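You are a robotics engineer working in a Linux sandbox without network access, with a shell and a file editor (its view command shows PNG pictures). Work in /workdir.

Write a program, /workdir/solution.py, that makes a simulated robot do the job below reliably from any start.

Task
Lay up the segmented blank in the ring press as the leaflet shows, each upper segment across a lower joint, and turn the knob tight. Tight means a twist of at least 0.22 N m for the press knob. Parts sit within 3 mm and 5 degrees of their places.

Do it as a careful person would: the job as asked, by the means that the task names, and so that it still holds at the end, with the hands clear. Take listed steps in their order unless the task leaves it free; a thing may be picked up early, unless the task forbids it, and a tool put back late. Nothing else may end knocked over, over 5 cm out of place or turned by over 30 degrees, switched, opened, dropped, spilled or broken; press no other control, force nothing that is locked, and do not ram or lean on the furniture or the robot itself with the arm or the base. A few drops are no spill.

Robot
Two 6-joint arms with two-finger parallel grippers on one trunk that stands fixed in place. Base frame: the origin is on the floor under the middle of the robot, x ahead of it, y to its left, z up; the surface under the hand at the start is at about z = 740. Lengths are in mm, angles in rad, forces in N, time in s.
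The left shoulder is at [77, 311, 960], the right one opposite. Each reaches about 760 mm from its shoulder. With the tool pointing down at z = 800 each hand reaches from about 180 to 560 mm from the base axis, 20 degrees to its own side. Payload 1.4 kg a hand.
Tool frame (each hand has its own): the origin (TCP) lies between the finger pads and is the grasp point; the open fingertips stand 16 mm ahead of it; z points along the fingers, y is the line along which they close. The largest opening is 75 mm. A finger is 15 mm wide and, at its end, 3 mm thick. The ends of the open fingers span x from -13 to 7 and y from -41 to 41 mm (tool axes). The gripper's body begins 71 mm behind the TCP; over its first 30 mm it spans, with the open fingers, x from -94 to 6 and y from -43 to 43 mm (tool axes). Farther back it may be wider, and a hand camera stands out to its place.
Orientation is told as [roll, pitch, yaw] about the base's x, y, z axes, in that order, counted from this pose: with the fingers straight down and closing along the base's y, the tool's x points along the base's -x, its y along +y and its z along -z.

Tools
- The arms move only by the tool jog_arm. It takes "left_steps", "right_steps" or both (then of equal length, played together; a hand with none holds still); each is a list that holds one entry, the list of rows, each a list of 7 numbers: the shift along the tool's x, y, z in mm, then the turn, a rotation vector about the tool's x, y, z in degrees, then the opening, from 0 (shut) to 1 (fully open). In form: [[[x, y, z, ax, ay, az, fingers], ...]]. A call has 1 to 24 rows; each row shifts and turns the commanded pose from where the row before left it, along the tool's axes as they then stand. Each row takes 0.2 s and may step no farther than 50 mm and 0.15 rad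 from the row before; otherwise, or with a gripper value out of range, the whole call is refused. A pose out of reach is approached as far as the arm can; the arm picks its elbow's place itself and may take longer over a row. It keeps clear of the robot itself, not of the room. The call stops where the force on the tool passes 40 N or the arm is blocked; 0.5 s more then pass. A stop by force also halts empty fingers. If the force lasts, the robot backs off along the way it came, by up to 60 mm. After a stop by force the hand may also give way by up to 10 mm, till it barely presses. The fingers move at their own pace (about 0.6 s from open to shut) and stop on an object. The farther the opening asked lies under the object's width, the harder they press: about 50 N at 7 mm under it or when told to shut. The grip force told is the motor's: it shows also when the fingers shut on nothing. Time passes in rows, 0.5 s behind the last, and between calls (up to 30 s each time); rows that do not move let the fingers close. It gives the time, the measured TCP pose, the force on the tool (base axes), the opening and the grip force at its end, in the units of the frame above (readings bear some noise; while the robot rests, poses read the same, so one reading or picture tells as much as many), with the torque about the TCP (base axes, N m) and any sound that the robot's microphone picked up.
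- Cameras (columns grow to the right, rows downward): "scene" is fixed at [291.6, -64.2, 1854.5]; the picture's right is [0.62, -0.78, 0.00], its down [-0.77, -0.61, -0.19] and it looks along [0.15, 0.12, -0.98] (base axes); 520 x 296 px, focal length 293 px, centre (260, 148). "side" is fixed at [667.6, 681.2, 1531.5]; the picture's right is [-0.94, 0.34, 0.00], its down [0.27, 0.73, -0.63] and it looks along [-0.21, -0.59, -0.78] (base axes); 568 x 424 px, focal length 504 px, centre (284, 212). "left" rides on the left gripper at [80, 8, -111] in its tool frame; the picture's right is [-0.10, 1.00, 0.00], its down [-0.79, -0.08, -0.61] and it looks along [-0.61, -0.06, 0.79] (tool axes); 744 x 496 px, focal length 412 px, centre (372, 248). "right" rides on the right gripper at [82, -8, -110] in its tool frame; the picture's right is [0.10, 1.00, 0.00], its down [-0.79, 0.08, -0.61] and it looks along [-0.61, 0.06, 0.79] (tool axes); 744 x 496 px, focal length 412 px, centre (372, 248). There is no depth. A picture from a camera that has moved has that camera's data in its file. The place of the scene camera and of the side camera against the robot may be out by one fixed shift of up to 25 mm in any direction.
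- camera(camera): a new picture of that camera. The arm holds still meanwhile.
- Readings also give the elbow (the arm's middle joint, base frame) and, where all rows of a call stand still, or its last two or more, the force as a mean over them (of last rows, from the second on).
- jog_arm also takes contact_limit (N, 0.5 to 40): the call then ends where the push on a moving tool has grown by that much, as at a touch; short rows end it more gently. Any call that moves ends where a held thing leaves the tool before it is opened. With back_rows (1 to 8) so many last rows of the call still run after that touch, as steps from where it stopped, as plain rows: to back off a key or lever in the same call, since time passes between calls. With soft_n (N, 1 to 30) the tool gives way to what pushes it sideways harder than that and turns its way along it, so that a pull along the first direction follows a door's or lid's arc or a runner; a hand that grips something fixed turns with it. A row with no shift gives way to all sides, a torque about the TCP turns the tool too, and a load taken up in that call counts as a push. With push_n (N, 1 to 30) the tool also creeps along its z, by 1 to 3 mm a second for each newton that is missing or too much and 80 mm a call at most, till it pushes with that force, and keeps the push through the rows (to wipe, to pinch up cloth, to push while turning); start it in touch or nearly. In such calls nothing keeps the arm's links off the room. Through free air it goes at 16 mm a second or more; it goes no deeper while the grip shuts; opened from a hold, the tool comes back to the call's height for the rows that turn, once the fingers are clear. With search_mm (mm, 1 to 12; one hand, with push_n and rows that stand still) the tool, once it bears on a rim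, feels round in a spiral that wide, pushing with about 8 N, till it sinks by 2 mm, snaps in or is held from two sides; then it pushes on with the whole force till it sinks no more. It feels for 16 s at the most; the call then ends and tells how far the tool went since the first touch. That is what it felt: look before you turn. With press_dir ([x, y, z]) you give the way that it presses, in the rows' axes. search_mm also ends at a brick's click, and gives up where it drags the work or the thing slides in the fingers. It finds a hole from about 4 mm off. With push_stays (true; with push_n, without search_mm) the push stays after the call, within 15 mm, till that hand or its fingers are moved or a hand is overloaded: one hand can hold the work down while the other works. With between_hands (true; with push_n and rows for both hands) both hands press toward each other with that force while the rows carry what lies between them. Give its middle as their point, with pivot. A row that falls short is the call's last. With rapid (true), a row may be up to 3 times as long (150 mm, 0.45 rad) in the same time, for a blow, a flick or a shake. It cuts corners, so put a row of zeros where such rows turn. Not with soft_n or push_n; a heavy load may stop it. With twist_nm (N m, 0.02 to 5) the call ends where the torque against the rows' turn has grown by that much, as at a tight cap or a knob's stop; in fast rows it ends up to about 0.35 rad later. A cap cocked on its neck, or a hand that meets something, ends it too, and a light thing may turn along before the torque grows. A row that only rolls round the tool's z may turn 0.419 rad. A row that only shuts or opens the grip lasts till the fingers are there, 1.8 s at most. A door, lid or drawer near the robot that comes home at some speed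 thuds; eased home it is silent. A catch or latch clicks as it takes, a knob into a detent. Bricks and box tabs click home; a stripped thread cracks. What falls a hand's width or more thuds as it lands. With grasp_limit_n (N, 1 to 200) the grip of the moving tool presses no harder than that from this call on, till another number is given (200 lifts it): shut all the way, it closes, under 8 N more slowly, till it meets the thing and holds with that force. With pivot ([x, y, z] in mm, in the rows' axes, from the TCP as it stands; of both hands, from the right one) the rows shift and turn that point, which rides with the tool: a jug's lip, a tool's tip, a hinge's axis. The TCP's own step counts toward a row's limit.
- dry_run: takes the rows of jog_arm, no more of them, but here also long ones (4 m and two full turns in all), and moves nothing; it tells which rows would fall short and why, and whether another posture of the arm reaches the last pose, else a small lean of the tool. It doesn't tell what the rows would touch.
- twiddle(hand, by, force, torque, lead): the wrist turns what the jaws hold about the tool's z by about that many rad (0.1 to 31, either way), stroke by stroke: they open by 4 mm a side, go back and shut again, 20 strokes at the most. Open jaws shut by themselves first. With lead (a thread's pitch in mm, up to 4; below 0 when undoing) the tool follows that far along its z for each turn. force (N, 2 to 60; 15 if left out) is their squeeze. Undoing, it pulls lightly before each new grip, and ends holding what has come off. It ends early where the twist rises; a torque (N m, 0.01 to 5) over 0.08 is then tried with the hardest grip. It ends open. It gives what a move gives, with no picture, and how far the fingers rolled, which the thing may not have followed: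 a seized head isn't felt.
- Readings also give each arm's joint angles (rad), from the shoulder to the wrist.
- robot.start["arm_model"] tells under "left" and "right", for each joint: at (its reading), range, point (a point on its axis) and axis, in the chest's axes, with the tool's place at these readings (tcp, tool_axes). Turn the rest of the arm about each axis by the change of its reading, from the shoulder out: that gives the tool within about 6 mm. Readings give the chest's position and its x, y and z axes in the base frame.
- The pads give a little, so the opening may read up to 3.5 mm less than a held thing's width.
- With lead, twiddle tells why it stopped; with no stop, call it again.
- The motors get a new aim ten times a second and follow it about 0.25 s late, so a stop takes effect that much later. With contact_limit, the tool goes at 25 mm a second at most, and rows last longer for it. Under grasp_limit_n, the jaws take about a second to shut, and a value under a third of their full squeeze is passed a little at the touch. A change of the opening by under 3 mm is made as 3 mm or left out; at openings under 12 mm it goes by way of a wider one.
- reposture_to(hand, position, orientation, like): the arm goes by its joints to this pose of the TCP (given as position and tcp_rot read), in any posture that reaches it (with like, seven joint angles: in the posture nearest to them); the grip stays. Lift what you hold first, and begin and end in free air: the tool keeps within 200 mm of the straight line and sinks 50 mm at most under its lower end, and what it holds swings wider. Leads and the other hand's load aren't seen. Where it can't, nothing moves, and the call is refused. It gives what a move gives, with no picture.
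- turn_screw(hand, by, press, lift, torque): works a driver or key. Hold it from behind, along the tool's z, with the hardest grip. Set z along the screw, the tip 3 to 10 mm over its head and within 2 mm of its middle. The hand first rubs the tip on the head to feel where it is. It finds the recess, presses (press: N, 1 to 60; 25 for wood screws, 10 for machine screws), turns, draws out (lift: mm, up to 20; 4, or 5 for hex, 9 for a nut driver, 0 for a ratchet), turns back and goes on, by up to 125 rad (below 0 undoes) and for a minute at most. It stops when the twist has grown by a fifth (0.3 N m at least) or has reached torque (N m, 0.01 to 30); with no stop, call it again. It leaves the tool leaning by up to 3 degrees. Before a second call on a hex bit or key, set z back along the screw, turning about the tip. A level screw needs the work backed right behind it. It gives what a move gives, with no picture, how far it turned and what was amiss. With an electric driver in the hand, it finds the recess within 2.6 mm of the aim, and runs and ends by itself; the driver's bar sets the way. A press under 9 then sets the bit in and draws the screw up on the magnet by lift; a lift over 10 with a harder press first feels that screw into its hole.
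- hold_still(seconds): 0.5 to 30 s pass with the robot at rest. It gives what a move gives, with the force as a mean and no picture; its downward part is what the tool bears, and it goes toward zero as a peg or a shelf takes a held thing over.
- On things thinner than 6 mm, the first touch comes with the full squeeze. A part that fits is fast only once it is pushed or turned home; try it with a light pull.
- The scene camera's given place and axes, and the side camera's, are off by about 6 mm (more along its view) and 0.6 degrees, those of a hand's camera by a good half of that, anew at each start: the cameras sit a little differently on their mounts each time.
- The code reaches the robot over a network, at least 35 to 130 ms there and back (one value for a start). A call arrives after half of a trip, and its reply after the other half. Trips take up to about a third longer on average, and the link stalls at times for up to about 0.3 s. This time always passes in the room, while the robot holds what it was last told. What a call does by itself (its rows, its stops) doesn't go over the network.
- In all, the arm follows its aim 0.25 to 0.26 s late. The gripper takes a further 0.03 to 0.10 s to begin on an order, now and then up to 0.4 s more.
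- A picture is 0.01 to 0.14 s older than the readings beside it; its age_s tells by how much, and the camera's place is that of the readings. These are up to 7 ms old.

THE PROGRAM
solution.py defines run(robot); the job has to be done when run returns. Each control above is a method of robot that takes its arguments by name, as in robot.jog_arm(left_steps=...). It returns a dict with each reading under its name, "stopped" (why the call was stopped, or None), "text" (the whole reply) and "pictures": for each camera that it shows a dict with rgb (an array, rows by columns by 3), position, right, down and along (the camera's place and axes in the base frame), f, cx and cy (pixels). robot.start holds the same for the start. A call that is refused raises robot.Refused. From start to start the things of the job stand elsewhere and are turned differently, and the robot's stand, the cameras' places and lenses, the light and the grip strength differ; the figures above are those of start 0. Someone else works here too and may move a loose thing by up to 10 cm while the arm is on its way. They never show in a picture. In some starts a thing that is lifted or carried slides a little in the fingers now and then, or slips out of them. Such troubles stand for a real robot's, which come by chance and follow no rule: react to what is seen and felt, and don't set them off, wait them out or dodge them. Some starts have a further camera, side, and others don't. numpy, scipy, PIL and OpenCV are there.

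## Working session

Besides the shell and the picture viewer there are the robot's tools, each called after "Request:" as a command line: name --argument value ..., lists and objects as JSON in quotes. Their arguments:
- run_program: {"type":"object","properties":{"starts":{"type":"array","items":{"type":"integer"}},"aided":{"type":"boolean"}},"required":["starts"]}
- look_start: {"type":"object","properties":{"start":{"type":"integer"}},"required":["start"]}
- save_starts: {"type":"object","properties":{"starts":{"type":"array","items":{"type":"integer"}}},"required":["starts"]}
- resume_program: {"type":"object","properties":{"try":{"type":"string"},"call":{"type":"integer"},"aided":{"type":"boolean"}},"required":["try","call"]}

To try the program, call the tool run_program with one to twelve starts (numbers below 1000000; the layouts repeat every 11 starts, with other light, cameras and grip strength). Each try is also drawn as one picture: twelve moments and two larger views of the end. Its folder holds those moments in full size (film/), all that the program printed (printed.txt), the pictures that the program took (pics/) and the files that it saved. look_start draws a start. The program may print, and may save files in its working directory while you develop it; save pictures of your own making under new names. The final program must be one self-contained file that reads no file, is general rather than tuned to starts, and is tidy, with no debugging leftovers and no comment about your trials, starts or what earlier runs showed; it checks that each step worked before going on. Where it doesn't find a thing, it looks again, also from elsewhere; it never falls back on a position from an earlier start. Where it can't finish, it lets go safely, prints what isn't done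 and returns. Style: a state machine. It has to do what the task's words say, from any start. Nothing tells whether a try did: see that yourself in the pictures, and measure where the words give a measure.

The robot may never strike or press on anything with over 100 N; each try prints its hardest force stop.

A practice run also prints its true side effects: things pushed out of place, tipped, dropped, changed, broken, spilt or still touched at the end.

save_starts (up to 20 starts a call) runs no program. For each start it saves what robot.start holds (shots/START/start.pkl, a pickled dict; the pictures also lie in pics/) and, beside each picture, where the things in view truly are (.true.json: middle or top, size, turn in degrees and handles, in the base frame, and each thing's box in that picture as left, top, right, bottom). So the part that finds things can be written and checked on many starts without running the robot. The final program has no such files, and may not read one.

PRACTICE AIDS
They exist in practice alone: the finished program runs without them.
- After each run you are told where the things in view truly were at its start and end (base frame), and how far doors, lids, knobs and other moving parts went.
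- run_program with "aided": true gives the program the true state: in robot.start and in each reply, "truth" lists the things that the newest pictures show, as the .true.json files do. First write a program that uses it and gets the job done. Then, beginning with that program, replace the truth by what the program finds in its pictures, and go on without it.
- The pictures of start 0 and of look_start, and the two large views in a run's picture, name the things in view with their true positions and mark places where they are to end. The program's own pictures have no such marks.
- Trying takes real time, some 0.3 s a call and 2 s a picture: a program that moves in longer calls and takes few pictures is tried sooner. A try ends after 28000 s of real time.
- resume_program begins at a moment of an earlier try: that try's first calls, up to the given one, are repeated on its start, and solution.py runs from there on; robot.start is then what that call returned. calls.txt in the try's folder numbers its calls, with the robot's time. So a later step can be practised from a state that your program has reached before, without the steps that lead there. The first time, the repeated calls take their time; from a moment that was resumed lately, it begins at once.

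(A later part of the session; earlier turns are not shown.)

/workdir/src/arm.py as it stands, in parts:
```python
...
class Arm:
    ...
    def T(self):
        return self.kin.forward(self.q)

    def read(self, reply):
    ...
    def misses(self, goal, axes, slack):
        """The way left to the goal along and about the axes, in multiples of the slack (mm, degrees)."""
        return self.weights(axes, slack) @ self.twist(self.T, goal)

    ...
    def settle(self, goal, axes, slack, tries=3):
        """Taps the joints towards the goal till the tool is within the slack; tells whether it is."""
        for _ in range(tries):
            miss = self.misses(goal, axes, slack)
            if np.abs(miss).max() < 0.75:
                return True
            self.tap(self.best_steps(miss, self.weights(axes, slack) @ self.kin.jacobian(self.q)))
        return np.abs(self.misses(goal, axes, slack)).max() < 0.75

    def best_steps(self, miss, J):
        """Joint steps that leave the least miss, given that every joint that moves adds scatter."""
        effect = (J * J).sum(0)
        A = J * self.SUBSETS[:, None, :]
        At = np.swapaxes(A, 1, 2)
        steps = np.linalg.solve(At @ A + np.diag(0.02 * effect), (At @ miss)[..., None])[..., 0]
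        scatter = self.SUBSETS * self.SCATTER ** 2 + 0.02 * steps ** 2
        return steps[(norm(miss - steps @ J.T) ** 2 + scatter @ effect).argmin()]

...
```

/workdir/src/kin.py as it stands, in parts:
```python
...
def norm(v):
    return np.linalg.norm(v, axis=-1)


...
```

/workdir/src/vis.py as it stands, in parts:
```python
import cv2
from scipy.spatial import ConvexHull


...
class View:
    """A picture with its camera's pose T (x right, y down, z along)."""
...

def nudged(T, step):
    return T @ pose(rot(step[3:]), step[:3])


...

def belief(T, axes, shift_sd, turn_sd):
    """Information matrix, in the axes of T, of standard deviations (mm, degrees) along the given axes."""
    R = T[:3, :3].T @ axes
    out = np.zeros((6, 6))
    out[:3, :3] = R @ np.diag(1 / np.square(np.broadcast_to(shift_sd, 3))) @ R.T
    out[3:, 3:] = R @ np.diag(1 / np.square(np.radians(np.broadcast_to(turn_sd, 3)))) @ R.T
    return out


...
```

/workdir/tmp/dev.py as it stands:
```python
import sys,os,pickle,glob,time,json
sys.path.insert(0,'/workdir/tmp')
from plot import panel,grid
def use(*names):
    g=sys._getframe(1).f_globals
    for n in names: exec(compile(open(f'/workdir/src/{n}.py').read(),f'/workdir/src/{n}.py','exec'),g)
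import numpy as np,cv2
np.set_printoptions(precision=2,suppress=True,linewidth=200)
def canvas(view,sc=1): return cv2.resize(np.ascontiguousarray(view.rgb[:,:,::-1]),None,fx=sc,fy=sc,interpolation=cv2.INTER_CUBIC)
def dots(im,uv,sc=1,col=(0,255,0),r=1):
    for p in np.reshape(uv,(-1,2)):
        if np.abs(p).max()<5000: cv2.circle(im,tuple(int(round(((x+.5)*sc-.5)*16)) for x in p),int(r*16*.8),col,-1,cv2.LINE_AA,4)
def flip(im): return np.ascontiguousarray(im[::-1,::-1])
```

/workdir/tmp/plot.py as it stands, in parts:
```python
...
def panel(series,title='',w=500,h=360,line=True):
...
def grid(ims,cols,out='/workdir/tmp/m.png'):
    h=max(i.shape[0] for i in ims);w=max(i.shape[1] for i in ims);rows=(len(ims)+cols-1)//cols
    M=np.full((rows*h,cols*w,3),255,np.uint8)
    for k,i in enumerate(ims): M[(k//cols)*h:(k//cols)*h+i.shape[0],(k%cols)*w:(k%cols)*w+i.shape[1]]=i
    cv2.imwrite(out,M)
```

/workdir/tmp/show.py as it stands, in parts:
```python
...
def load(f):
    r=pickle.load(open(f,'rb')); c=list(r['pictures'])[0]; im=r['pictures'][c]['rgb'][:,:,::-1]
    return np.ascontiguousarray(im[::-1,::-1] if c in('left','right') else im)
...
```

Request:
run_program --starts '[1,4]'

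```text
start 1: the program ran to its end; ended at 321 s after 192 calls; force stops 0; side effects: none; picture: runs/011_start1/film.png
truly, at the start (base frame, mm): ring press middle [570.0, -40.0, 796.0], turned -89.0 degrees; walnut segment middle [455.0, 92.0, 760.0], turned -78.0 degrees; walnut segment middle [346.0, -60.0, 751.0], turned 62.0 degrees; walnut segment middle [345.0, 334.0, 751.0], turned 164.0 degrees; walnut segment middle [446.0, 357.0, 760.0], turned -75.0 degrees; walnut segment middle [363.0, -195.0, 751.0], turned 63.0 degrees; walnut segment middle [427.0, 14.0, 760.0], turned -18.0 degrees; walnut segment middle [466.0, -446.0, 759.0], turned -134.0 degrees; walnut segment middle [441.0, -307.0, 760.0], turned 132.0 degrees; maple segment middle [700.0, 68.0, 760.0], turned 175.0 degrees; maple segment middle [586.0, 164.0, 760.0], turned -131.0 degrees; maple segment middle [541.0, 320.0, 760.0], turned 79.0 degrees; maple segment middle [703.0, 237.0, 760.0], turned -80.0 degrees; padauk segment middle [702.0, -13.0, 760.0], turned -71.0 degrees; padauk segment middle [574.0, -185.0, 760.0], turned -1.0 degrees; padauk segment middle [530.0, -280.0, 760.0], turned -89.0 degrees
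truly, at the end (base frame, mm): ring press middle [570.0, -40.0, 796.0], turned -89.0 degrees; walnut segment middle [455.0, 92.0, 760.0], turned -78.0 degrees; walnut segment middle [346.0, -60.0, 751.0], turned 62.0 degrees; walnut segment middle [345.0, 334.0, 751.0], turned 164.0 degrees; walnut segment middle [446.0, 357.0, 760.0], turned -75.0 degrees; walnut segment middle [363.0, -195.0, 751.0], turned 63.0 degrees; walnut segment middle [427.0, 14.0, 760.0], turned -18.0 degrees; walnut segment middle [466.0, -446.0, 759.0], turned -134.0 degrees; walnut segment middle [441.0, -307.0, 760.0], turned 132.0 degrees; maple segment middle [700.0, 68.0, 760.0], turned 175.0 degrees; maple segment middle [586.0, 164.0, 760.0], turned -131.0 degrees; maple segment middle [541.0, 320.0, 760.0], turned 79.0 degrees; maple segment middle [703.0, 237.0, 760.0], turned -80.0 degrees; padauk segment middle [702.0, -13.0, 760.0], turned -71.0 degrees; padauk segment middle [574.0, -185.0, 760.0], turned -1.0 degrees; padauk segment middle [530.0, -280.0, 760.0], turned -89.0 degrees
left [1, 1, 1, 1, 1, 1, 1, 1, 1, 1, 2, 1, 1, 1] [1, 9, 6, 0, 3, 1, 1, 2, 2, 1, 2, 0, 0, 1] lead [0.35 1.27 1.03 0.71 0.8  0.57 0.39 1.04 0.79 0.72 0.87 0.77]
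right [1, 1, 2, 1, 2, 1, 1, 1, 1, 1, 1, 1, 1, 1] [1, 3, 0, 4, 1, 1, 0, 0, 1, 15, 0, 2, 0, 1] lead [0.39 1.32 1.05 0.66 0.86 0.81 0.47 1.11 0.66 0.93 0.94 0.72]
stopped in row 1 (right hand): the force on the tool changed by as much as was asked; the commanded pose now lies on the row's line, as far along as the tool got [400.4, -295.0, 948.8]
regained [0.  0.4 0. ] 1.900000000000034
[-2.29  0.76 -0.42]
[ 0.08 -0.18  0.37]
[ 1.69 -0.1   1.24]
real 312.683367729187

start 4: the program ran to its end; ended at 306 s after 176 calls; force stops 0; side effects: none; picture: runs/011_start4/film.png
truly, at the start (base frame, mm): ring press middle [567.0, 110.0, 796.0], turned -90.0 degrees; walnut segment middle [453.0, 208.0, 760.0], turned -90.0 degrees; walnut segment middle [418.0, 133.0, 760.0], turned -96.0 degrees; walnut segment middle [455.0, 474.0, 760.0], turned -168.0 degrees; walnut segment middle [403.0, 371.0, 756.0], turned 92.0 degrees; walnut segment middle [418.0, 30.0, 760.0], turned 177.0 degrees; walnut segment middle [289.0, 78.0, 751.0], turned 56.0 degrees; walnut segment middle [487.0, -138.0, 760.0], turned -85.0 degrees; walnut segment middle [496.0, -285.0, 760.0], turned -171.0 degrees; maple segment middle [699.0, 129.0, 760.0], turned 73.0 degrees; maple segment middle [579.0, 284.0, 760.0], turned -141.0 degrees; maple segment middle [555.0, 367.0, 760.0], turned 148.0 degrees; maple segment middle [565.0, 436.0, 760.0], turned 124.0 degrees; padauk segment middle [661.0, -46.0, 760.0], turned -90.0 degrees; padauk segment middle [703.0, -9.0, 760.0], turned -91.0 degrees; padauk segment middle [532.0, -31.0, 760.0], turned -156.0 degrees
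truly, at the end (base frame, mm): ring press middle [567.0, 110.0, 796.0], turned -90.0 degrees; walnut segment middle [453.0, 208.0, 760.0], turned -90.0 degrees; walnut segment middle [418.0, 133.0, 760.0], turned -96.0 degrees; walnut segment middle [455.0, 474.0, 760.0], turned -168.0 degrees; walnut segment middle [403.0, 371.0, 756.0], turned 92.0 degrees; walnut segment middle [418.0, 30.0, 760.0], turned 177.0 degrees; walnut segment middle [289.0, 78.0, 751.0], turned 56.0 degrees; walnut segment middle [487.0, -138.0, 760.0], turned -85.0 degrees; walnut segment middle [496.0, -285.0, 760.0], turned -171.0 degrees; maple segment middle [699.0, 129.0, 760.0], turned 73.0 degrees; maple segment middle [579.0, 284.0, 760.0], turned -141.0 degrees; maple segment middle [555.0, 367.0, 760.0], turned 148.0 degrees; maple segment middle [565.0, 436.0, 760.0], turned 124.0 degrees; padauk segment middle [661.0, -46.0, 760.0], turned -90.0 degrees; padauk segment middle [703.0, -9.0, 760.0], turned -91.0 degrees; padauk segment middle [532.0, -31.0, 760.0], turned -156.0 degrees
left [3, 1, 1, 1, 1, 1, 1, 1, 1, 1, 1, 1, 1, 1] [0, 2, 0, 1, 0, 2, 0, 1, 2, 5, 1, 1, 2, 0] lead [0.51 1.26 1.1  0.63 0.81 0.92 0.42 1.14 0.6  0.87 0.95 0.67]
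right [1, 1, 1, 1, 1, 1, 1, 1, 1, 3, 1, 1, 1, 1] [2, 5, 1, 0, 4, 0, 5, 2, 3, 0, 0, 0, 0, 5] lead [0.38 1.09 0.96 0.74 0.84 0.6  0.35 1.35 0.38 0.93 0.99 0.8 ]
stopped in row 1 (right hand): the force on the tool changed by as much as was asked; the commanded pose now lies on the row's line, as far along as the tool got [401.3, -296.8, 954.2]
regained [0.  0.5 0. ] 1.7999999999999545
[0.16 0.19 2.39]
[-0.4  -0.79  1.23]
[-1.16  0.21  0.41]
real 304.84111738204956
```

```bash
cd /workdir && cat > tmp/p3.py <<'E'
import sys;sys.path.insert(0,'/workdir/tmp')
from dev import *
L=[r for s in (1,4) for r in pickle.load(open(f'runs/011_start{s}/log.pkl','rb'))]
sc=np.r_[1,1,1,57.3,57.3,57.3]
for k in ('transit','line','grip'):
    e=np.array([r[k] for r in L])*sc;print(k,e.mean(0),e.std(0),np.abs(e).max(0))
for r in L:
    if r['n2']>=9:
        print()
        for m,st,dq,th in r['tr']: print(m[:3],np.degrees(st),np.degrees(dq))
E
python3 tmp/p3.py
```

```text
transit [ 0.28  0.13  0.03  0.04 -0.01  0.  ] [1.05 0.77 2.32 0.18 0.35 0.2 ] [4.66 3.25 7.41 0.38 1.31 0.43]
line [ 0.19  0.1   1.08  0.02 -0.17  0.02] [0.76 0.64 2.33 0.15 0.32 0.12] [ 1.68  1.55 10.1   0.31  0.85  0.37]
grip [ 0.   -0.13 -0.01  0.01 -0.   -0.02] [0.15 0.38 0.1  0.02 0.02 0.05] [0.69 1.49 0.48 0.08 0.08 0.11]

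[ 0.28 -1.55  0.95] [ 0.   -0.25  0.    0.   -0.49 -0.17] [ 0.06 -0.66  0.09 -0.04 -0.89 -0.19]
[-0.07  0.69 -1.25] [0.   0.33 0.   0.   0.18 0.27] [-0.07  0.82 -0.01  0.03  0.31  0.39]
[0.81 0.1  1.67] [ 0.   -0.49  0.    0.    0.    0.  ] [-0.08 -0.7   0.   -0.04  0.01  0.01]
[-0.1   0.56 -0.79] [ 0.    0.    0.    0.    0.3  -0.39] [ 0.06  0.01 -0.04  0.02  0.38 -0.48]
[-0.06 -0.61 -0.78] [ 0.    0.    0.    0.   -0.19  0.  ] [-0.05  0.    0.    0.01 -0.04  0.  ]
[-0.06 -0.12 -0.78] [ 0.    0.    0.    0.    0.   -0.09] [ 0.01  0.   -0.   -0.01  0.02 -0.08]
[-0.06 -0.21 -0.78] [ 0.    0.    0.    0.    0.   -0.14] [ 0.05 -0.01  0.02 -0.01 -0.01 -0.13]
[ 0.02 -0.49 -0.79] [ 0.    0.    0.    0.   -0.19  0.17] [ 0.02  0.01 -0.01 -0.   -0.06  0.12]
[-0.07 -0.58 -0.79] [ 0.    0.22  0.    0.   -0.25  0.26] [-0.06  0.17  0.01 -0.01 -0.21  0.25]

[-0.21  0.51 -1.09] [ 0.    0.24  0.    0.    0.21 -0.13] [-0.03 -0.03  0.06 -0.04  0.04 -0.09]
[-0.19  0.72 -1.08] [ 0.    0.24  0.    0.    0.26 -0.1 ] [-0.04 -0.01  0.01  0.    0.26 -0.1 ]
[-0.    0.4  -1.13] [ 0.    0.28  0.   -0.12  0.    0.39] [ 0.1   0.09 -0.04 -0.35  0.01  0.43]
[-0.92 -1.19 -1.2 ] [ 0.    0.    0.    0.4  -0.25 -0.29] [-0.02 -0.04  0.02  0.07 -0.07 -0.44]
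[-0.95 -0.47 -1.23] [ 0.    0.    0.    0.32 -0.12  0.14] [-0.    0.    0.01  0.13 -0.1   0.09]
[-0.48 -0.09 -1.05] [0.   0.   0.   0.18 0.   0.  ] [-0.02 -0.03  0.05  0.04  0.05 -0.07]
[-0.17  0.04 -1.01] [0.   0.22 0.   0.   0.   0.08] [-0.01  0.03 -0.01  0.01  0.   -0.01]
[-0.2   0.12 -0.89] [0.   0.   0.   0.08 0.   0.14] [-0.   -0.01 -0.01  0.09  0.04  0.05]
[ 0.1   0.09 -0.9 ] [0.   0.   0.   0.   0.   0.04] [ 0.01 -0.01  0.01  0.   -0.02  0.05]
[ 0.18  0.01 -0.9 ] [ 0.    0.    0.    0.    0.   -0.07] [-0.01 -0.02  0.02 -0.02 -0.02 -0.11]
[ 0.11  0.23 -0.92] [0.   0.   0.   0.   0.   0.15] [ 0.04  0.03 -0.03  0.01  0.02  0.19]
[ 0.3  -0.31 -0.85] [ 0.    0.    0.    0.   -0.15  0.  ] [-0.   -0.01 -0.    0.02 -0.24 -0.  ]
[ 0.1   0.39 -0.84] [0.  0.  0.  0.  0.1 0. ] [ 0.02 -0.01  0.02 -0.01  0.05  0.01]
[ 0.25  0.1  -0.86] [ 0.    0.    0.    0.    0.   -0.06] [ 0.01 -0.    0.01 -0.01 -0.05  0.01]
[ 0.23  0.12 -0.86] [ 0.    0.    0.    0.    0.   -0.04] [-0.02  0.   -0.    0.    0.03 -0.09]
```

```bash
cd /workdir && python3 - <<'E'
import re
s=open('src/arm.py').read()
s=s.replace("np.abs(miss).max() < 0.75","np.abs(miss).max() < 1.0").replace("np.abs(self.misses(goal, axes, slack)).max() < 0.75","np.abs(self.misses(goal, axes, slack)).max() < 1.0")
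s=s.replace("""        return steps[(norm(miss - steps @ J.T) ** 2 + scatter @ effect).argmin()]""","""        left = miss - steps @ J.T
        return steps[(norm(left) ** 2 + scatter @ effect + 10.0 * (np.abs(left).max(1) > 0.8)).argmin()]""")
open('src/arm.py','w').write(s)
s=open('src/vis.py').read()
s=s.replace("import cv2\nfrom scipy.spatial import ConvexHull\n","")
a=s.index("def nudged");b=s.index("def belief");s=s[:a]+s[b:]
open('src/vis.py','w').write(s)
E
cat > tmp/v5.py <<'E'
import sys;sys.path.insert(0,'/workdir/tmp')
from dev import *
use('kin','vis')
L=pickle.load(open('/workdir/runs/009_start0/log.pkl','rb'))
ims=[flip(canvas(View(l['pic']))) for l in (L[10],L[11],L[12],L[-2])]
for i in ims[:1]: pass
grid(ims,2)
E
python3 tmp/v5.py
```

```text
(no output)
```

View /workdir/tmp/m.png

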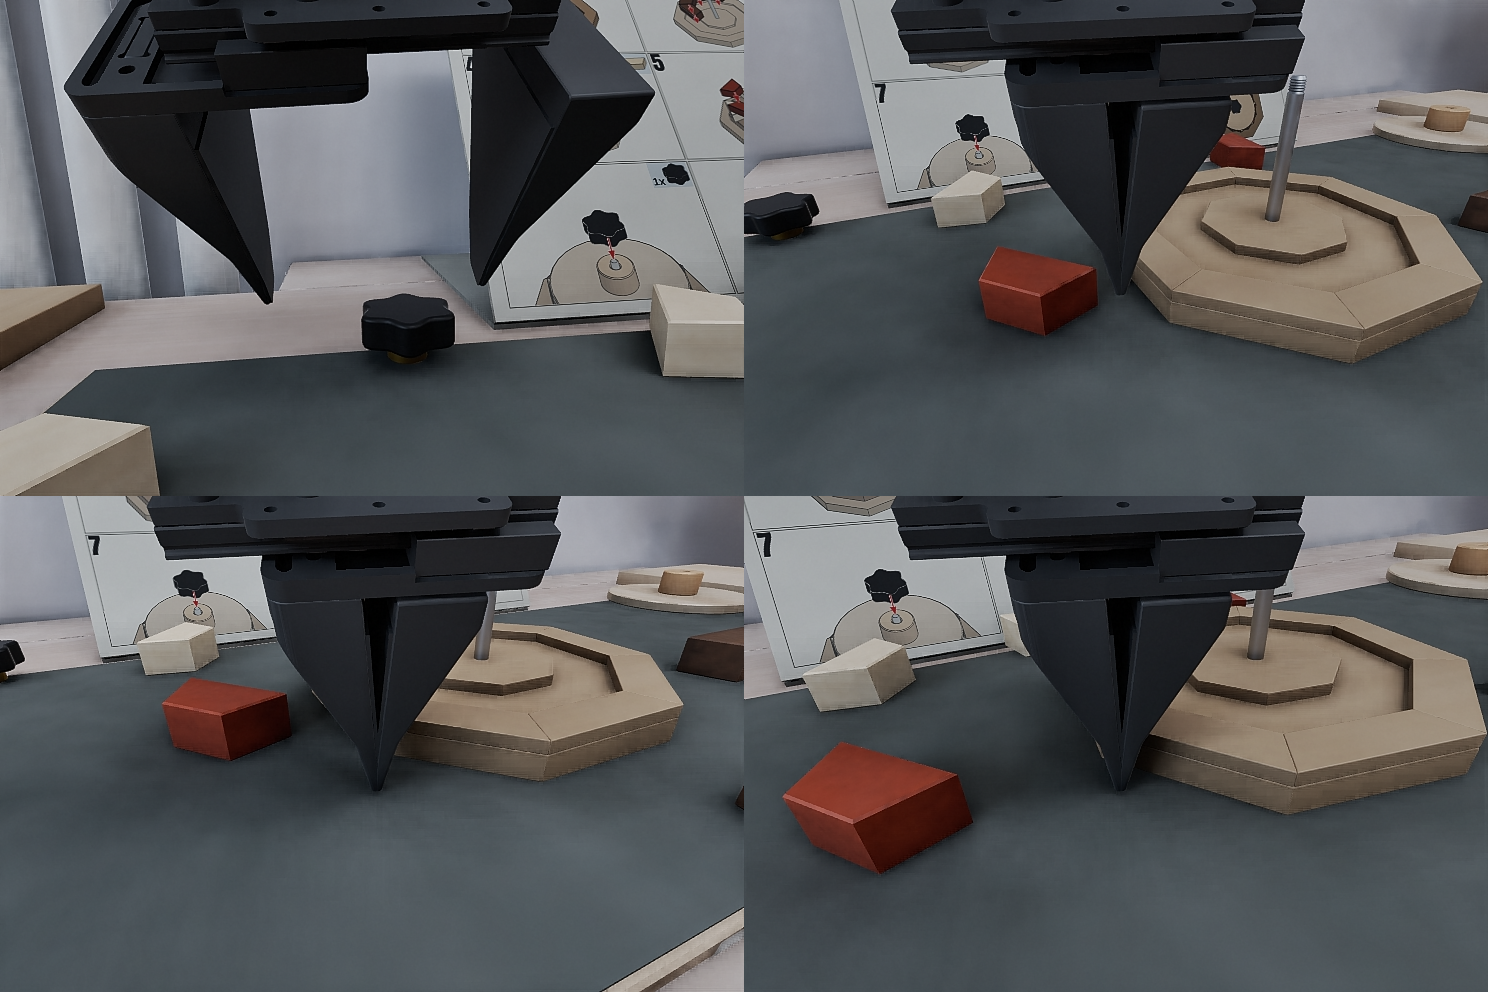

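```bash
cd /workdir && cat > tmp/v5.py <<'E'
import sys;sys.path.insert(0,'/workdir/tmp')
from dev import *
use('kin','vis')
L=pickle.load(open('/workdir/runs/009_start0/log.pkl','rb'))
def crop(l,x0,y0,x1,y1,sc,g=.6):
    im=flip(canvas(View(l['pic'])))[y0:y1,x0:x1];im=(255*(im/255.)**g).astype(np.uint8);return cv2.resize(im,None,fx=sc,fy=sc,interpolation=cv2.INTER_CUBIC)
grid([crop(L[-2],30,235,240,385,3.5),crop(L[10],345,280,475,375,5.5,.45),crop(L[7],220,300,510,496,2.5,1),crop(L[11],480,65,660,195,4,.8)],2)
E
python3 tmp/v5.py
```

```text
(no output)
```

View /workdir/tmp/m.png

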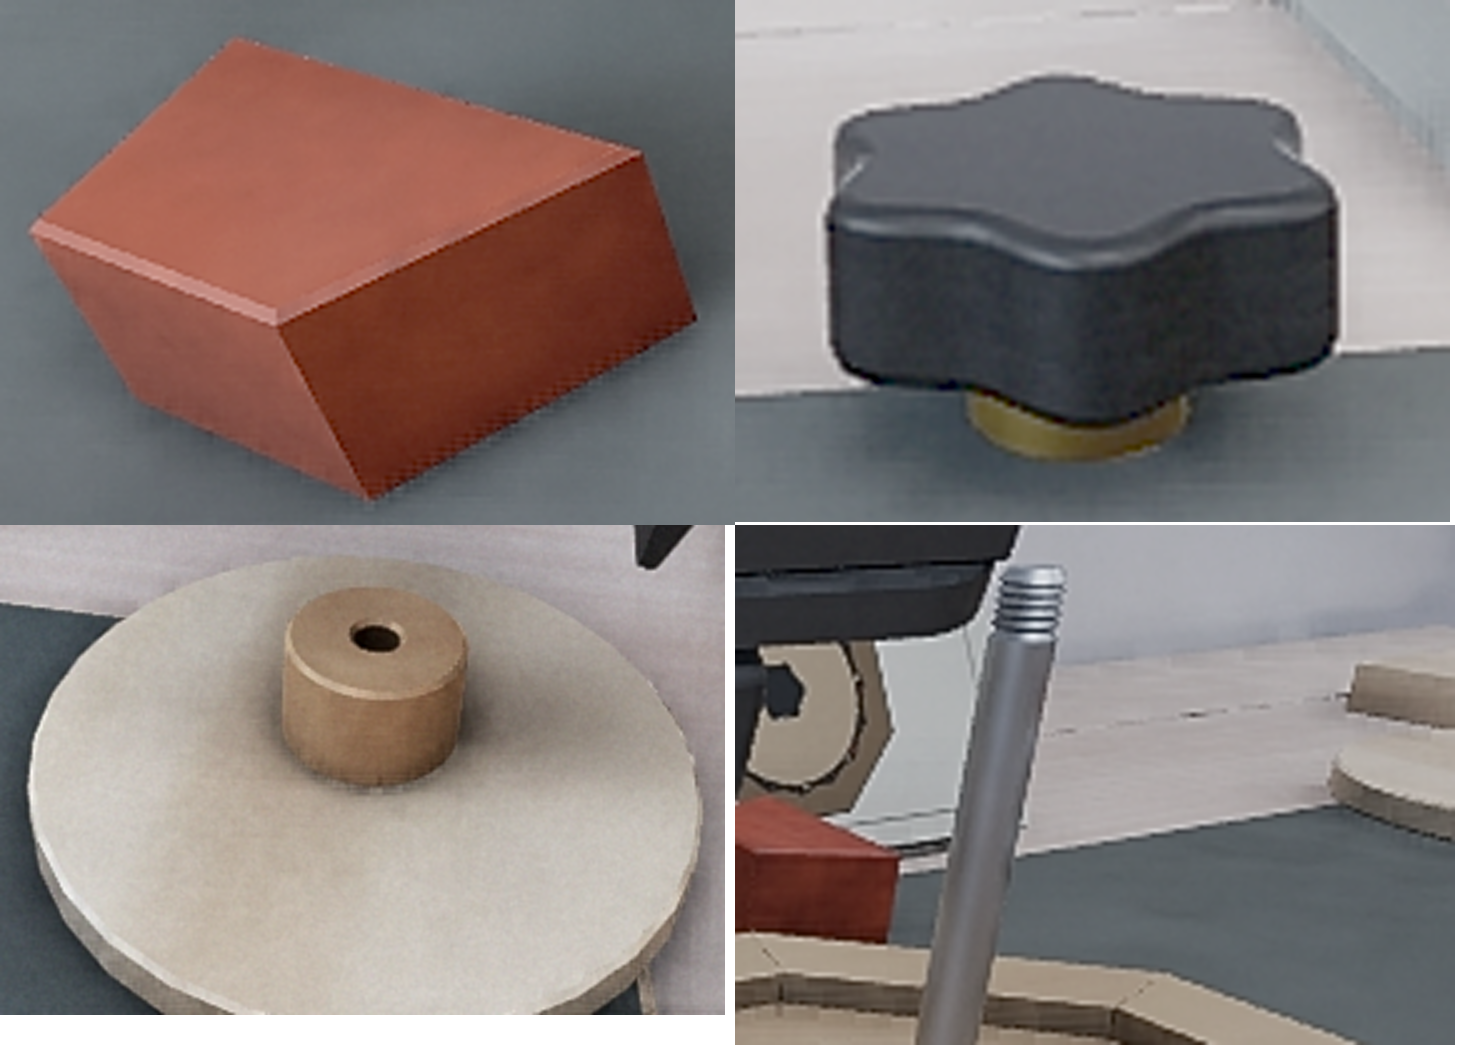

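```bash
cd /workdir && cat > tmp/k2.py <<'E'
import sys;sys.path.insert(0,'/workdir/tmp')
from dev import *
use('kin','vis')
D={k:[] for k in ('walnut','maple','padauk','ring','table','mat')};raw={k:[] for k in D}
for s in range(20):
    S=pickle.load(open(f'/workdir/shots/{s}/start.pkl','rb'))
    for h in ('left','right'):
        v=View(S['pictures'][h]);th=json.load(open(f'shots/{s}/pics/000_{h}.true.json'))['things']
        lg=np.log(v.smooth+4);F=np.dstack([lg[...,0]-lg[...,1],lg[...,1]-lg[...,2],lg[...,1]])
        px=F[:180].reshape(-1,3);tab=np.median(px[px[:,2]>np.percentile(px[:,2],50)],0)
        G=F-tab;m=(G[...,0]<-.08)&(G[...,2]>-1.3)&(np.abs(G[...,1])<.1)
        raw['table'].append(tab[None])
        if m.sum()<3000: continue
        mat=np.median(G[m],0);D['mat'].append(mat[None]);D['table'].append(G[:150][G[:150,:,2]>-.3][::400])
        for t in th:
            if 'box' not in t: continue
            x0,y0,x1,y1=t['box'];k=t['name'].split()[0]
            cx,cy=(x0+x1)//2,(y0+y1)//2;r=max(1,min(x1-x0,y1-y0)//4)
            p=G[cy-r:cy+r,cx-r:cx+r].reshape(-1,3)
            D[k].append(p[np.random.default_rng(0).integers(len(p),size=12)])
D={k:np.concatenate(v) for k,v in D.items()}
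for k,v in D.items(): print(k,np.percentile(v,[3,15,50,85,97],axis=0).T.ravel())
print(np.percentile(np.concatenate(raw['table']),[0,50,100],axis=0).T)
grid([panel([(v[:,0],v[:,1]) for v in D.values()],'rg vs gb',700,600,False),panel([(v[:,0]+v[:,1],v[:,2]) for v in D.values()],'rb vs lum',700,600,False)],2)
E
python3 tmp/k2.py
```

```text
walnut [ 0.06  0.22  0.27  0.35  0.45  0.03  0.12  0.18  0.25  0.37 -2.03 -1.46 -0.93 -0.75 -0.58]
maple [-0.02 -0.01  0.01  0.06  0.1  -0.    0.04  0.07  0.14  0.17 -0.94 -0.53 -0.15  0.08  0.13]
padauk [ 0.33  0.68  0.8   1.05  1.2   0.01  0.17  0.26  0.43  0.51 -2.34 -2.   -1.26 -0.91 -0.74]
ring [-0.07 -0.03  0.07  0.11  0.15 -0.1  -0.05  0.13  0.18  0.21 -1.81 -1.49 -0.41 -0.16 -0.04]
table [-0.01 -0.    0.    0.01  0.03 -0.01 -0.    0.    0.01  0.02 -0.16 -0.07 -0.02  0.02  0.05]
mat [-0.12 -0.11 -0.1  -0.09 -0.09 -0.06 -0.05 -0.03 -0.02 -0.   -0.82 -0.76 -0.73 -0.62 -0.58]
[[-0.01  0.05  0.11]
 [-0.03  0.01  0.07]
 [ 5.17  5.31  5.53]]
```

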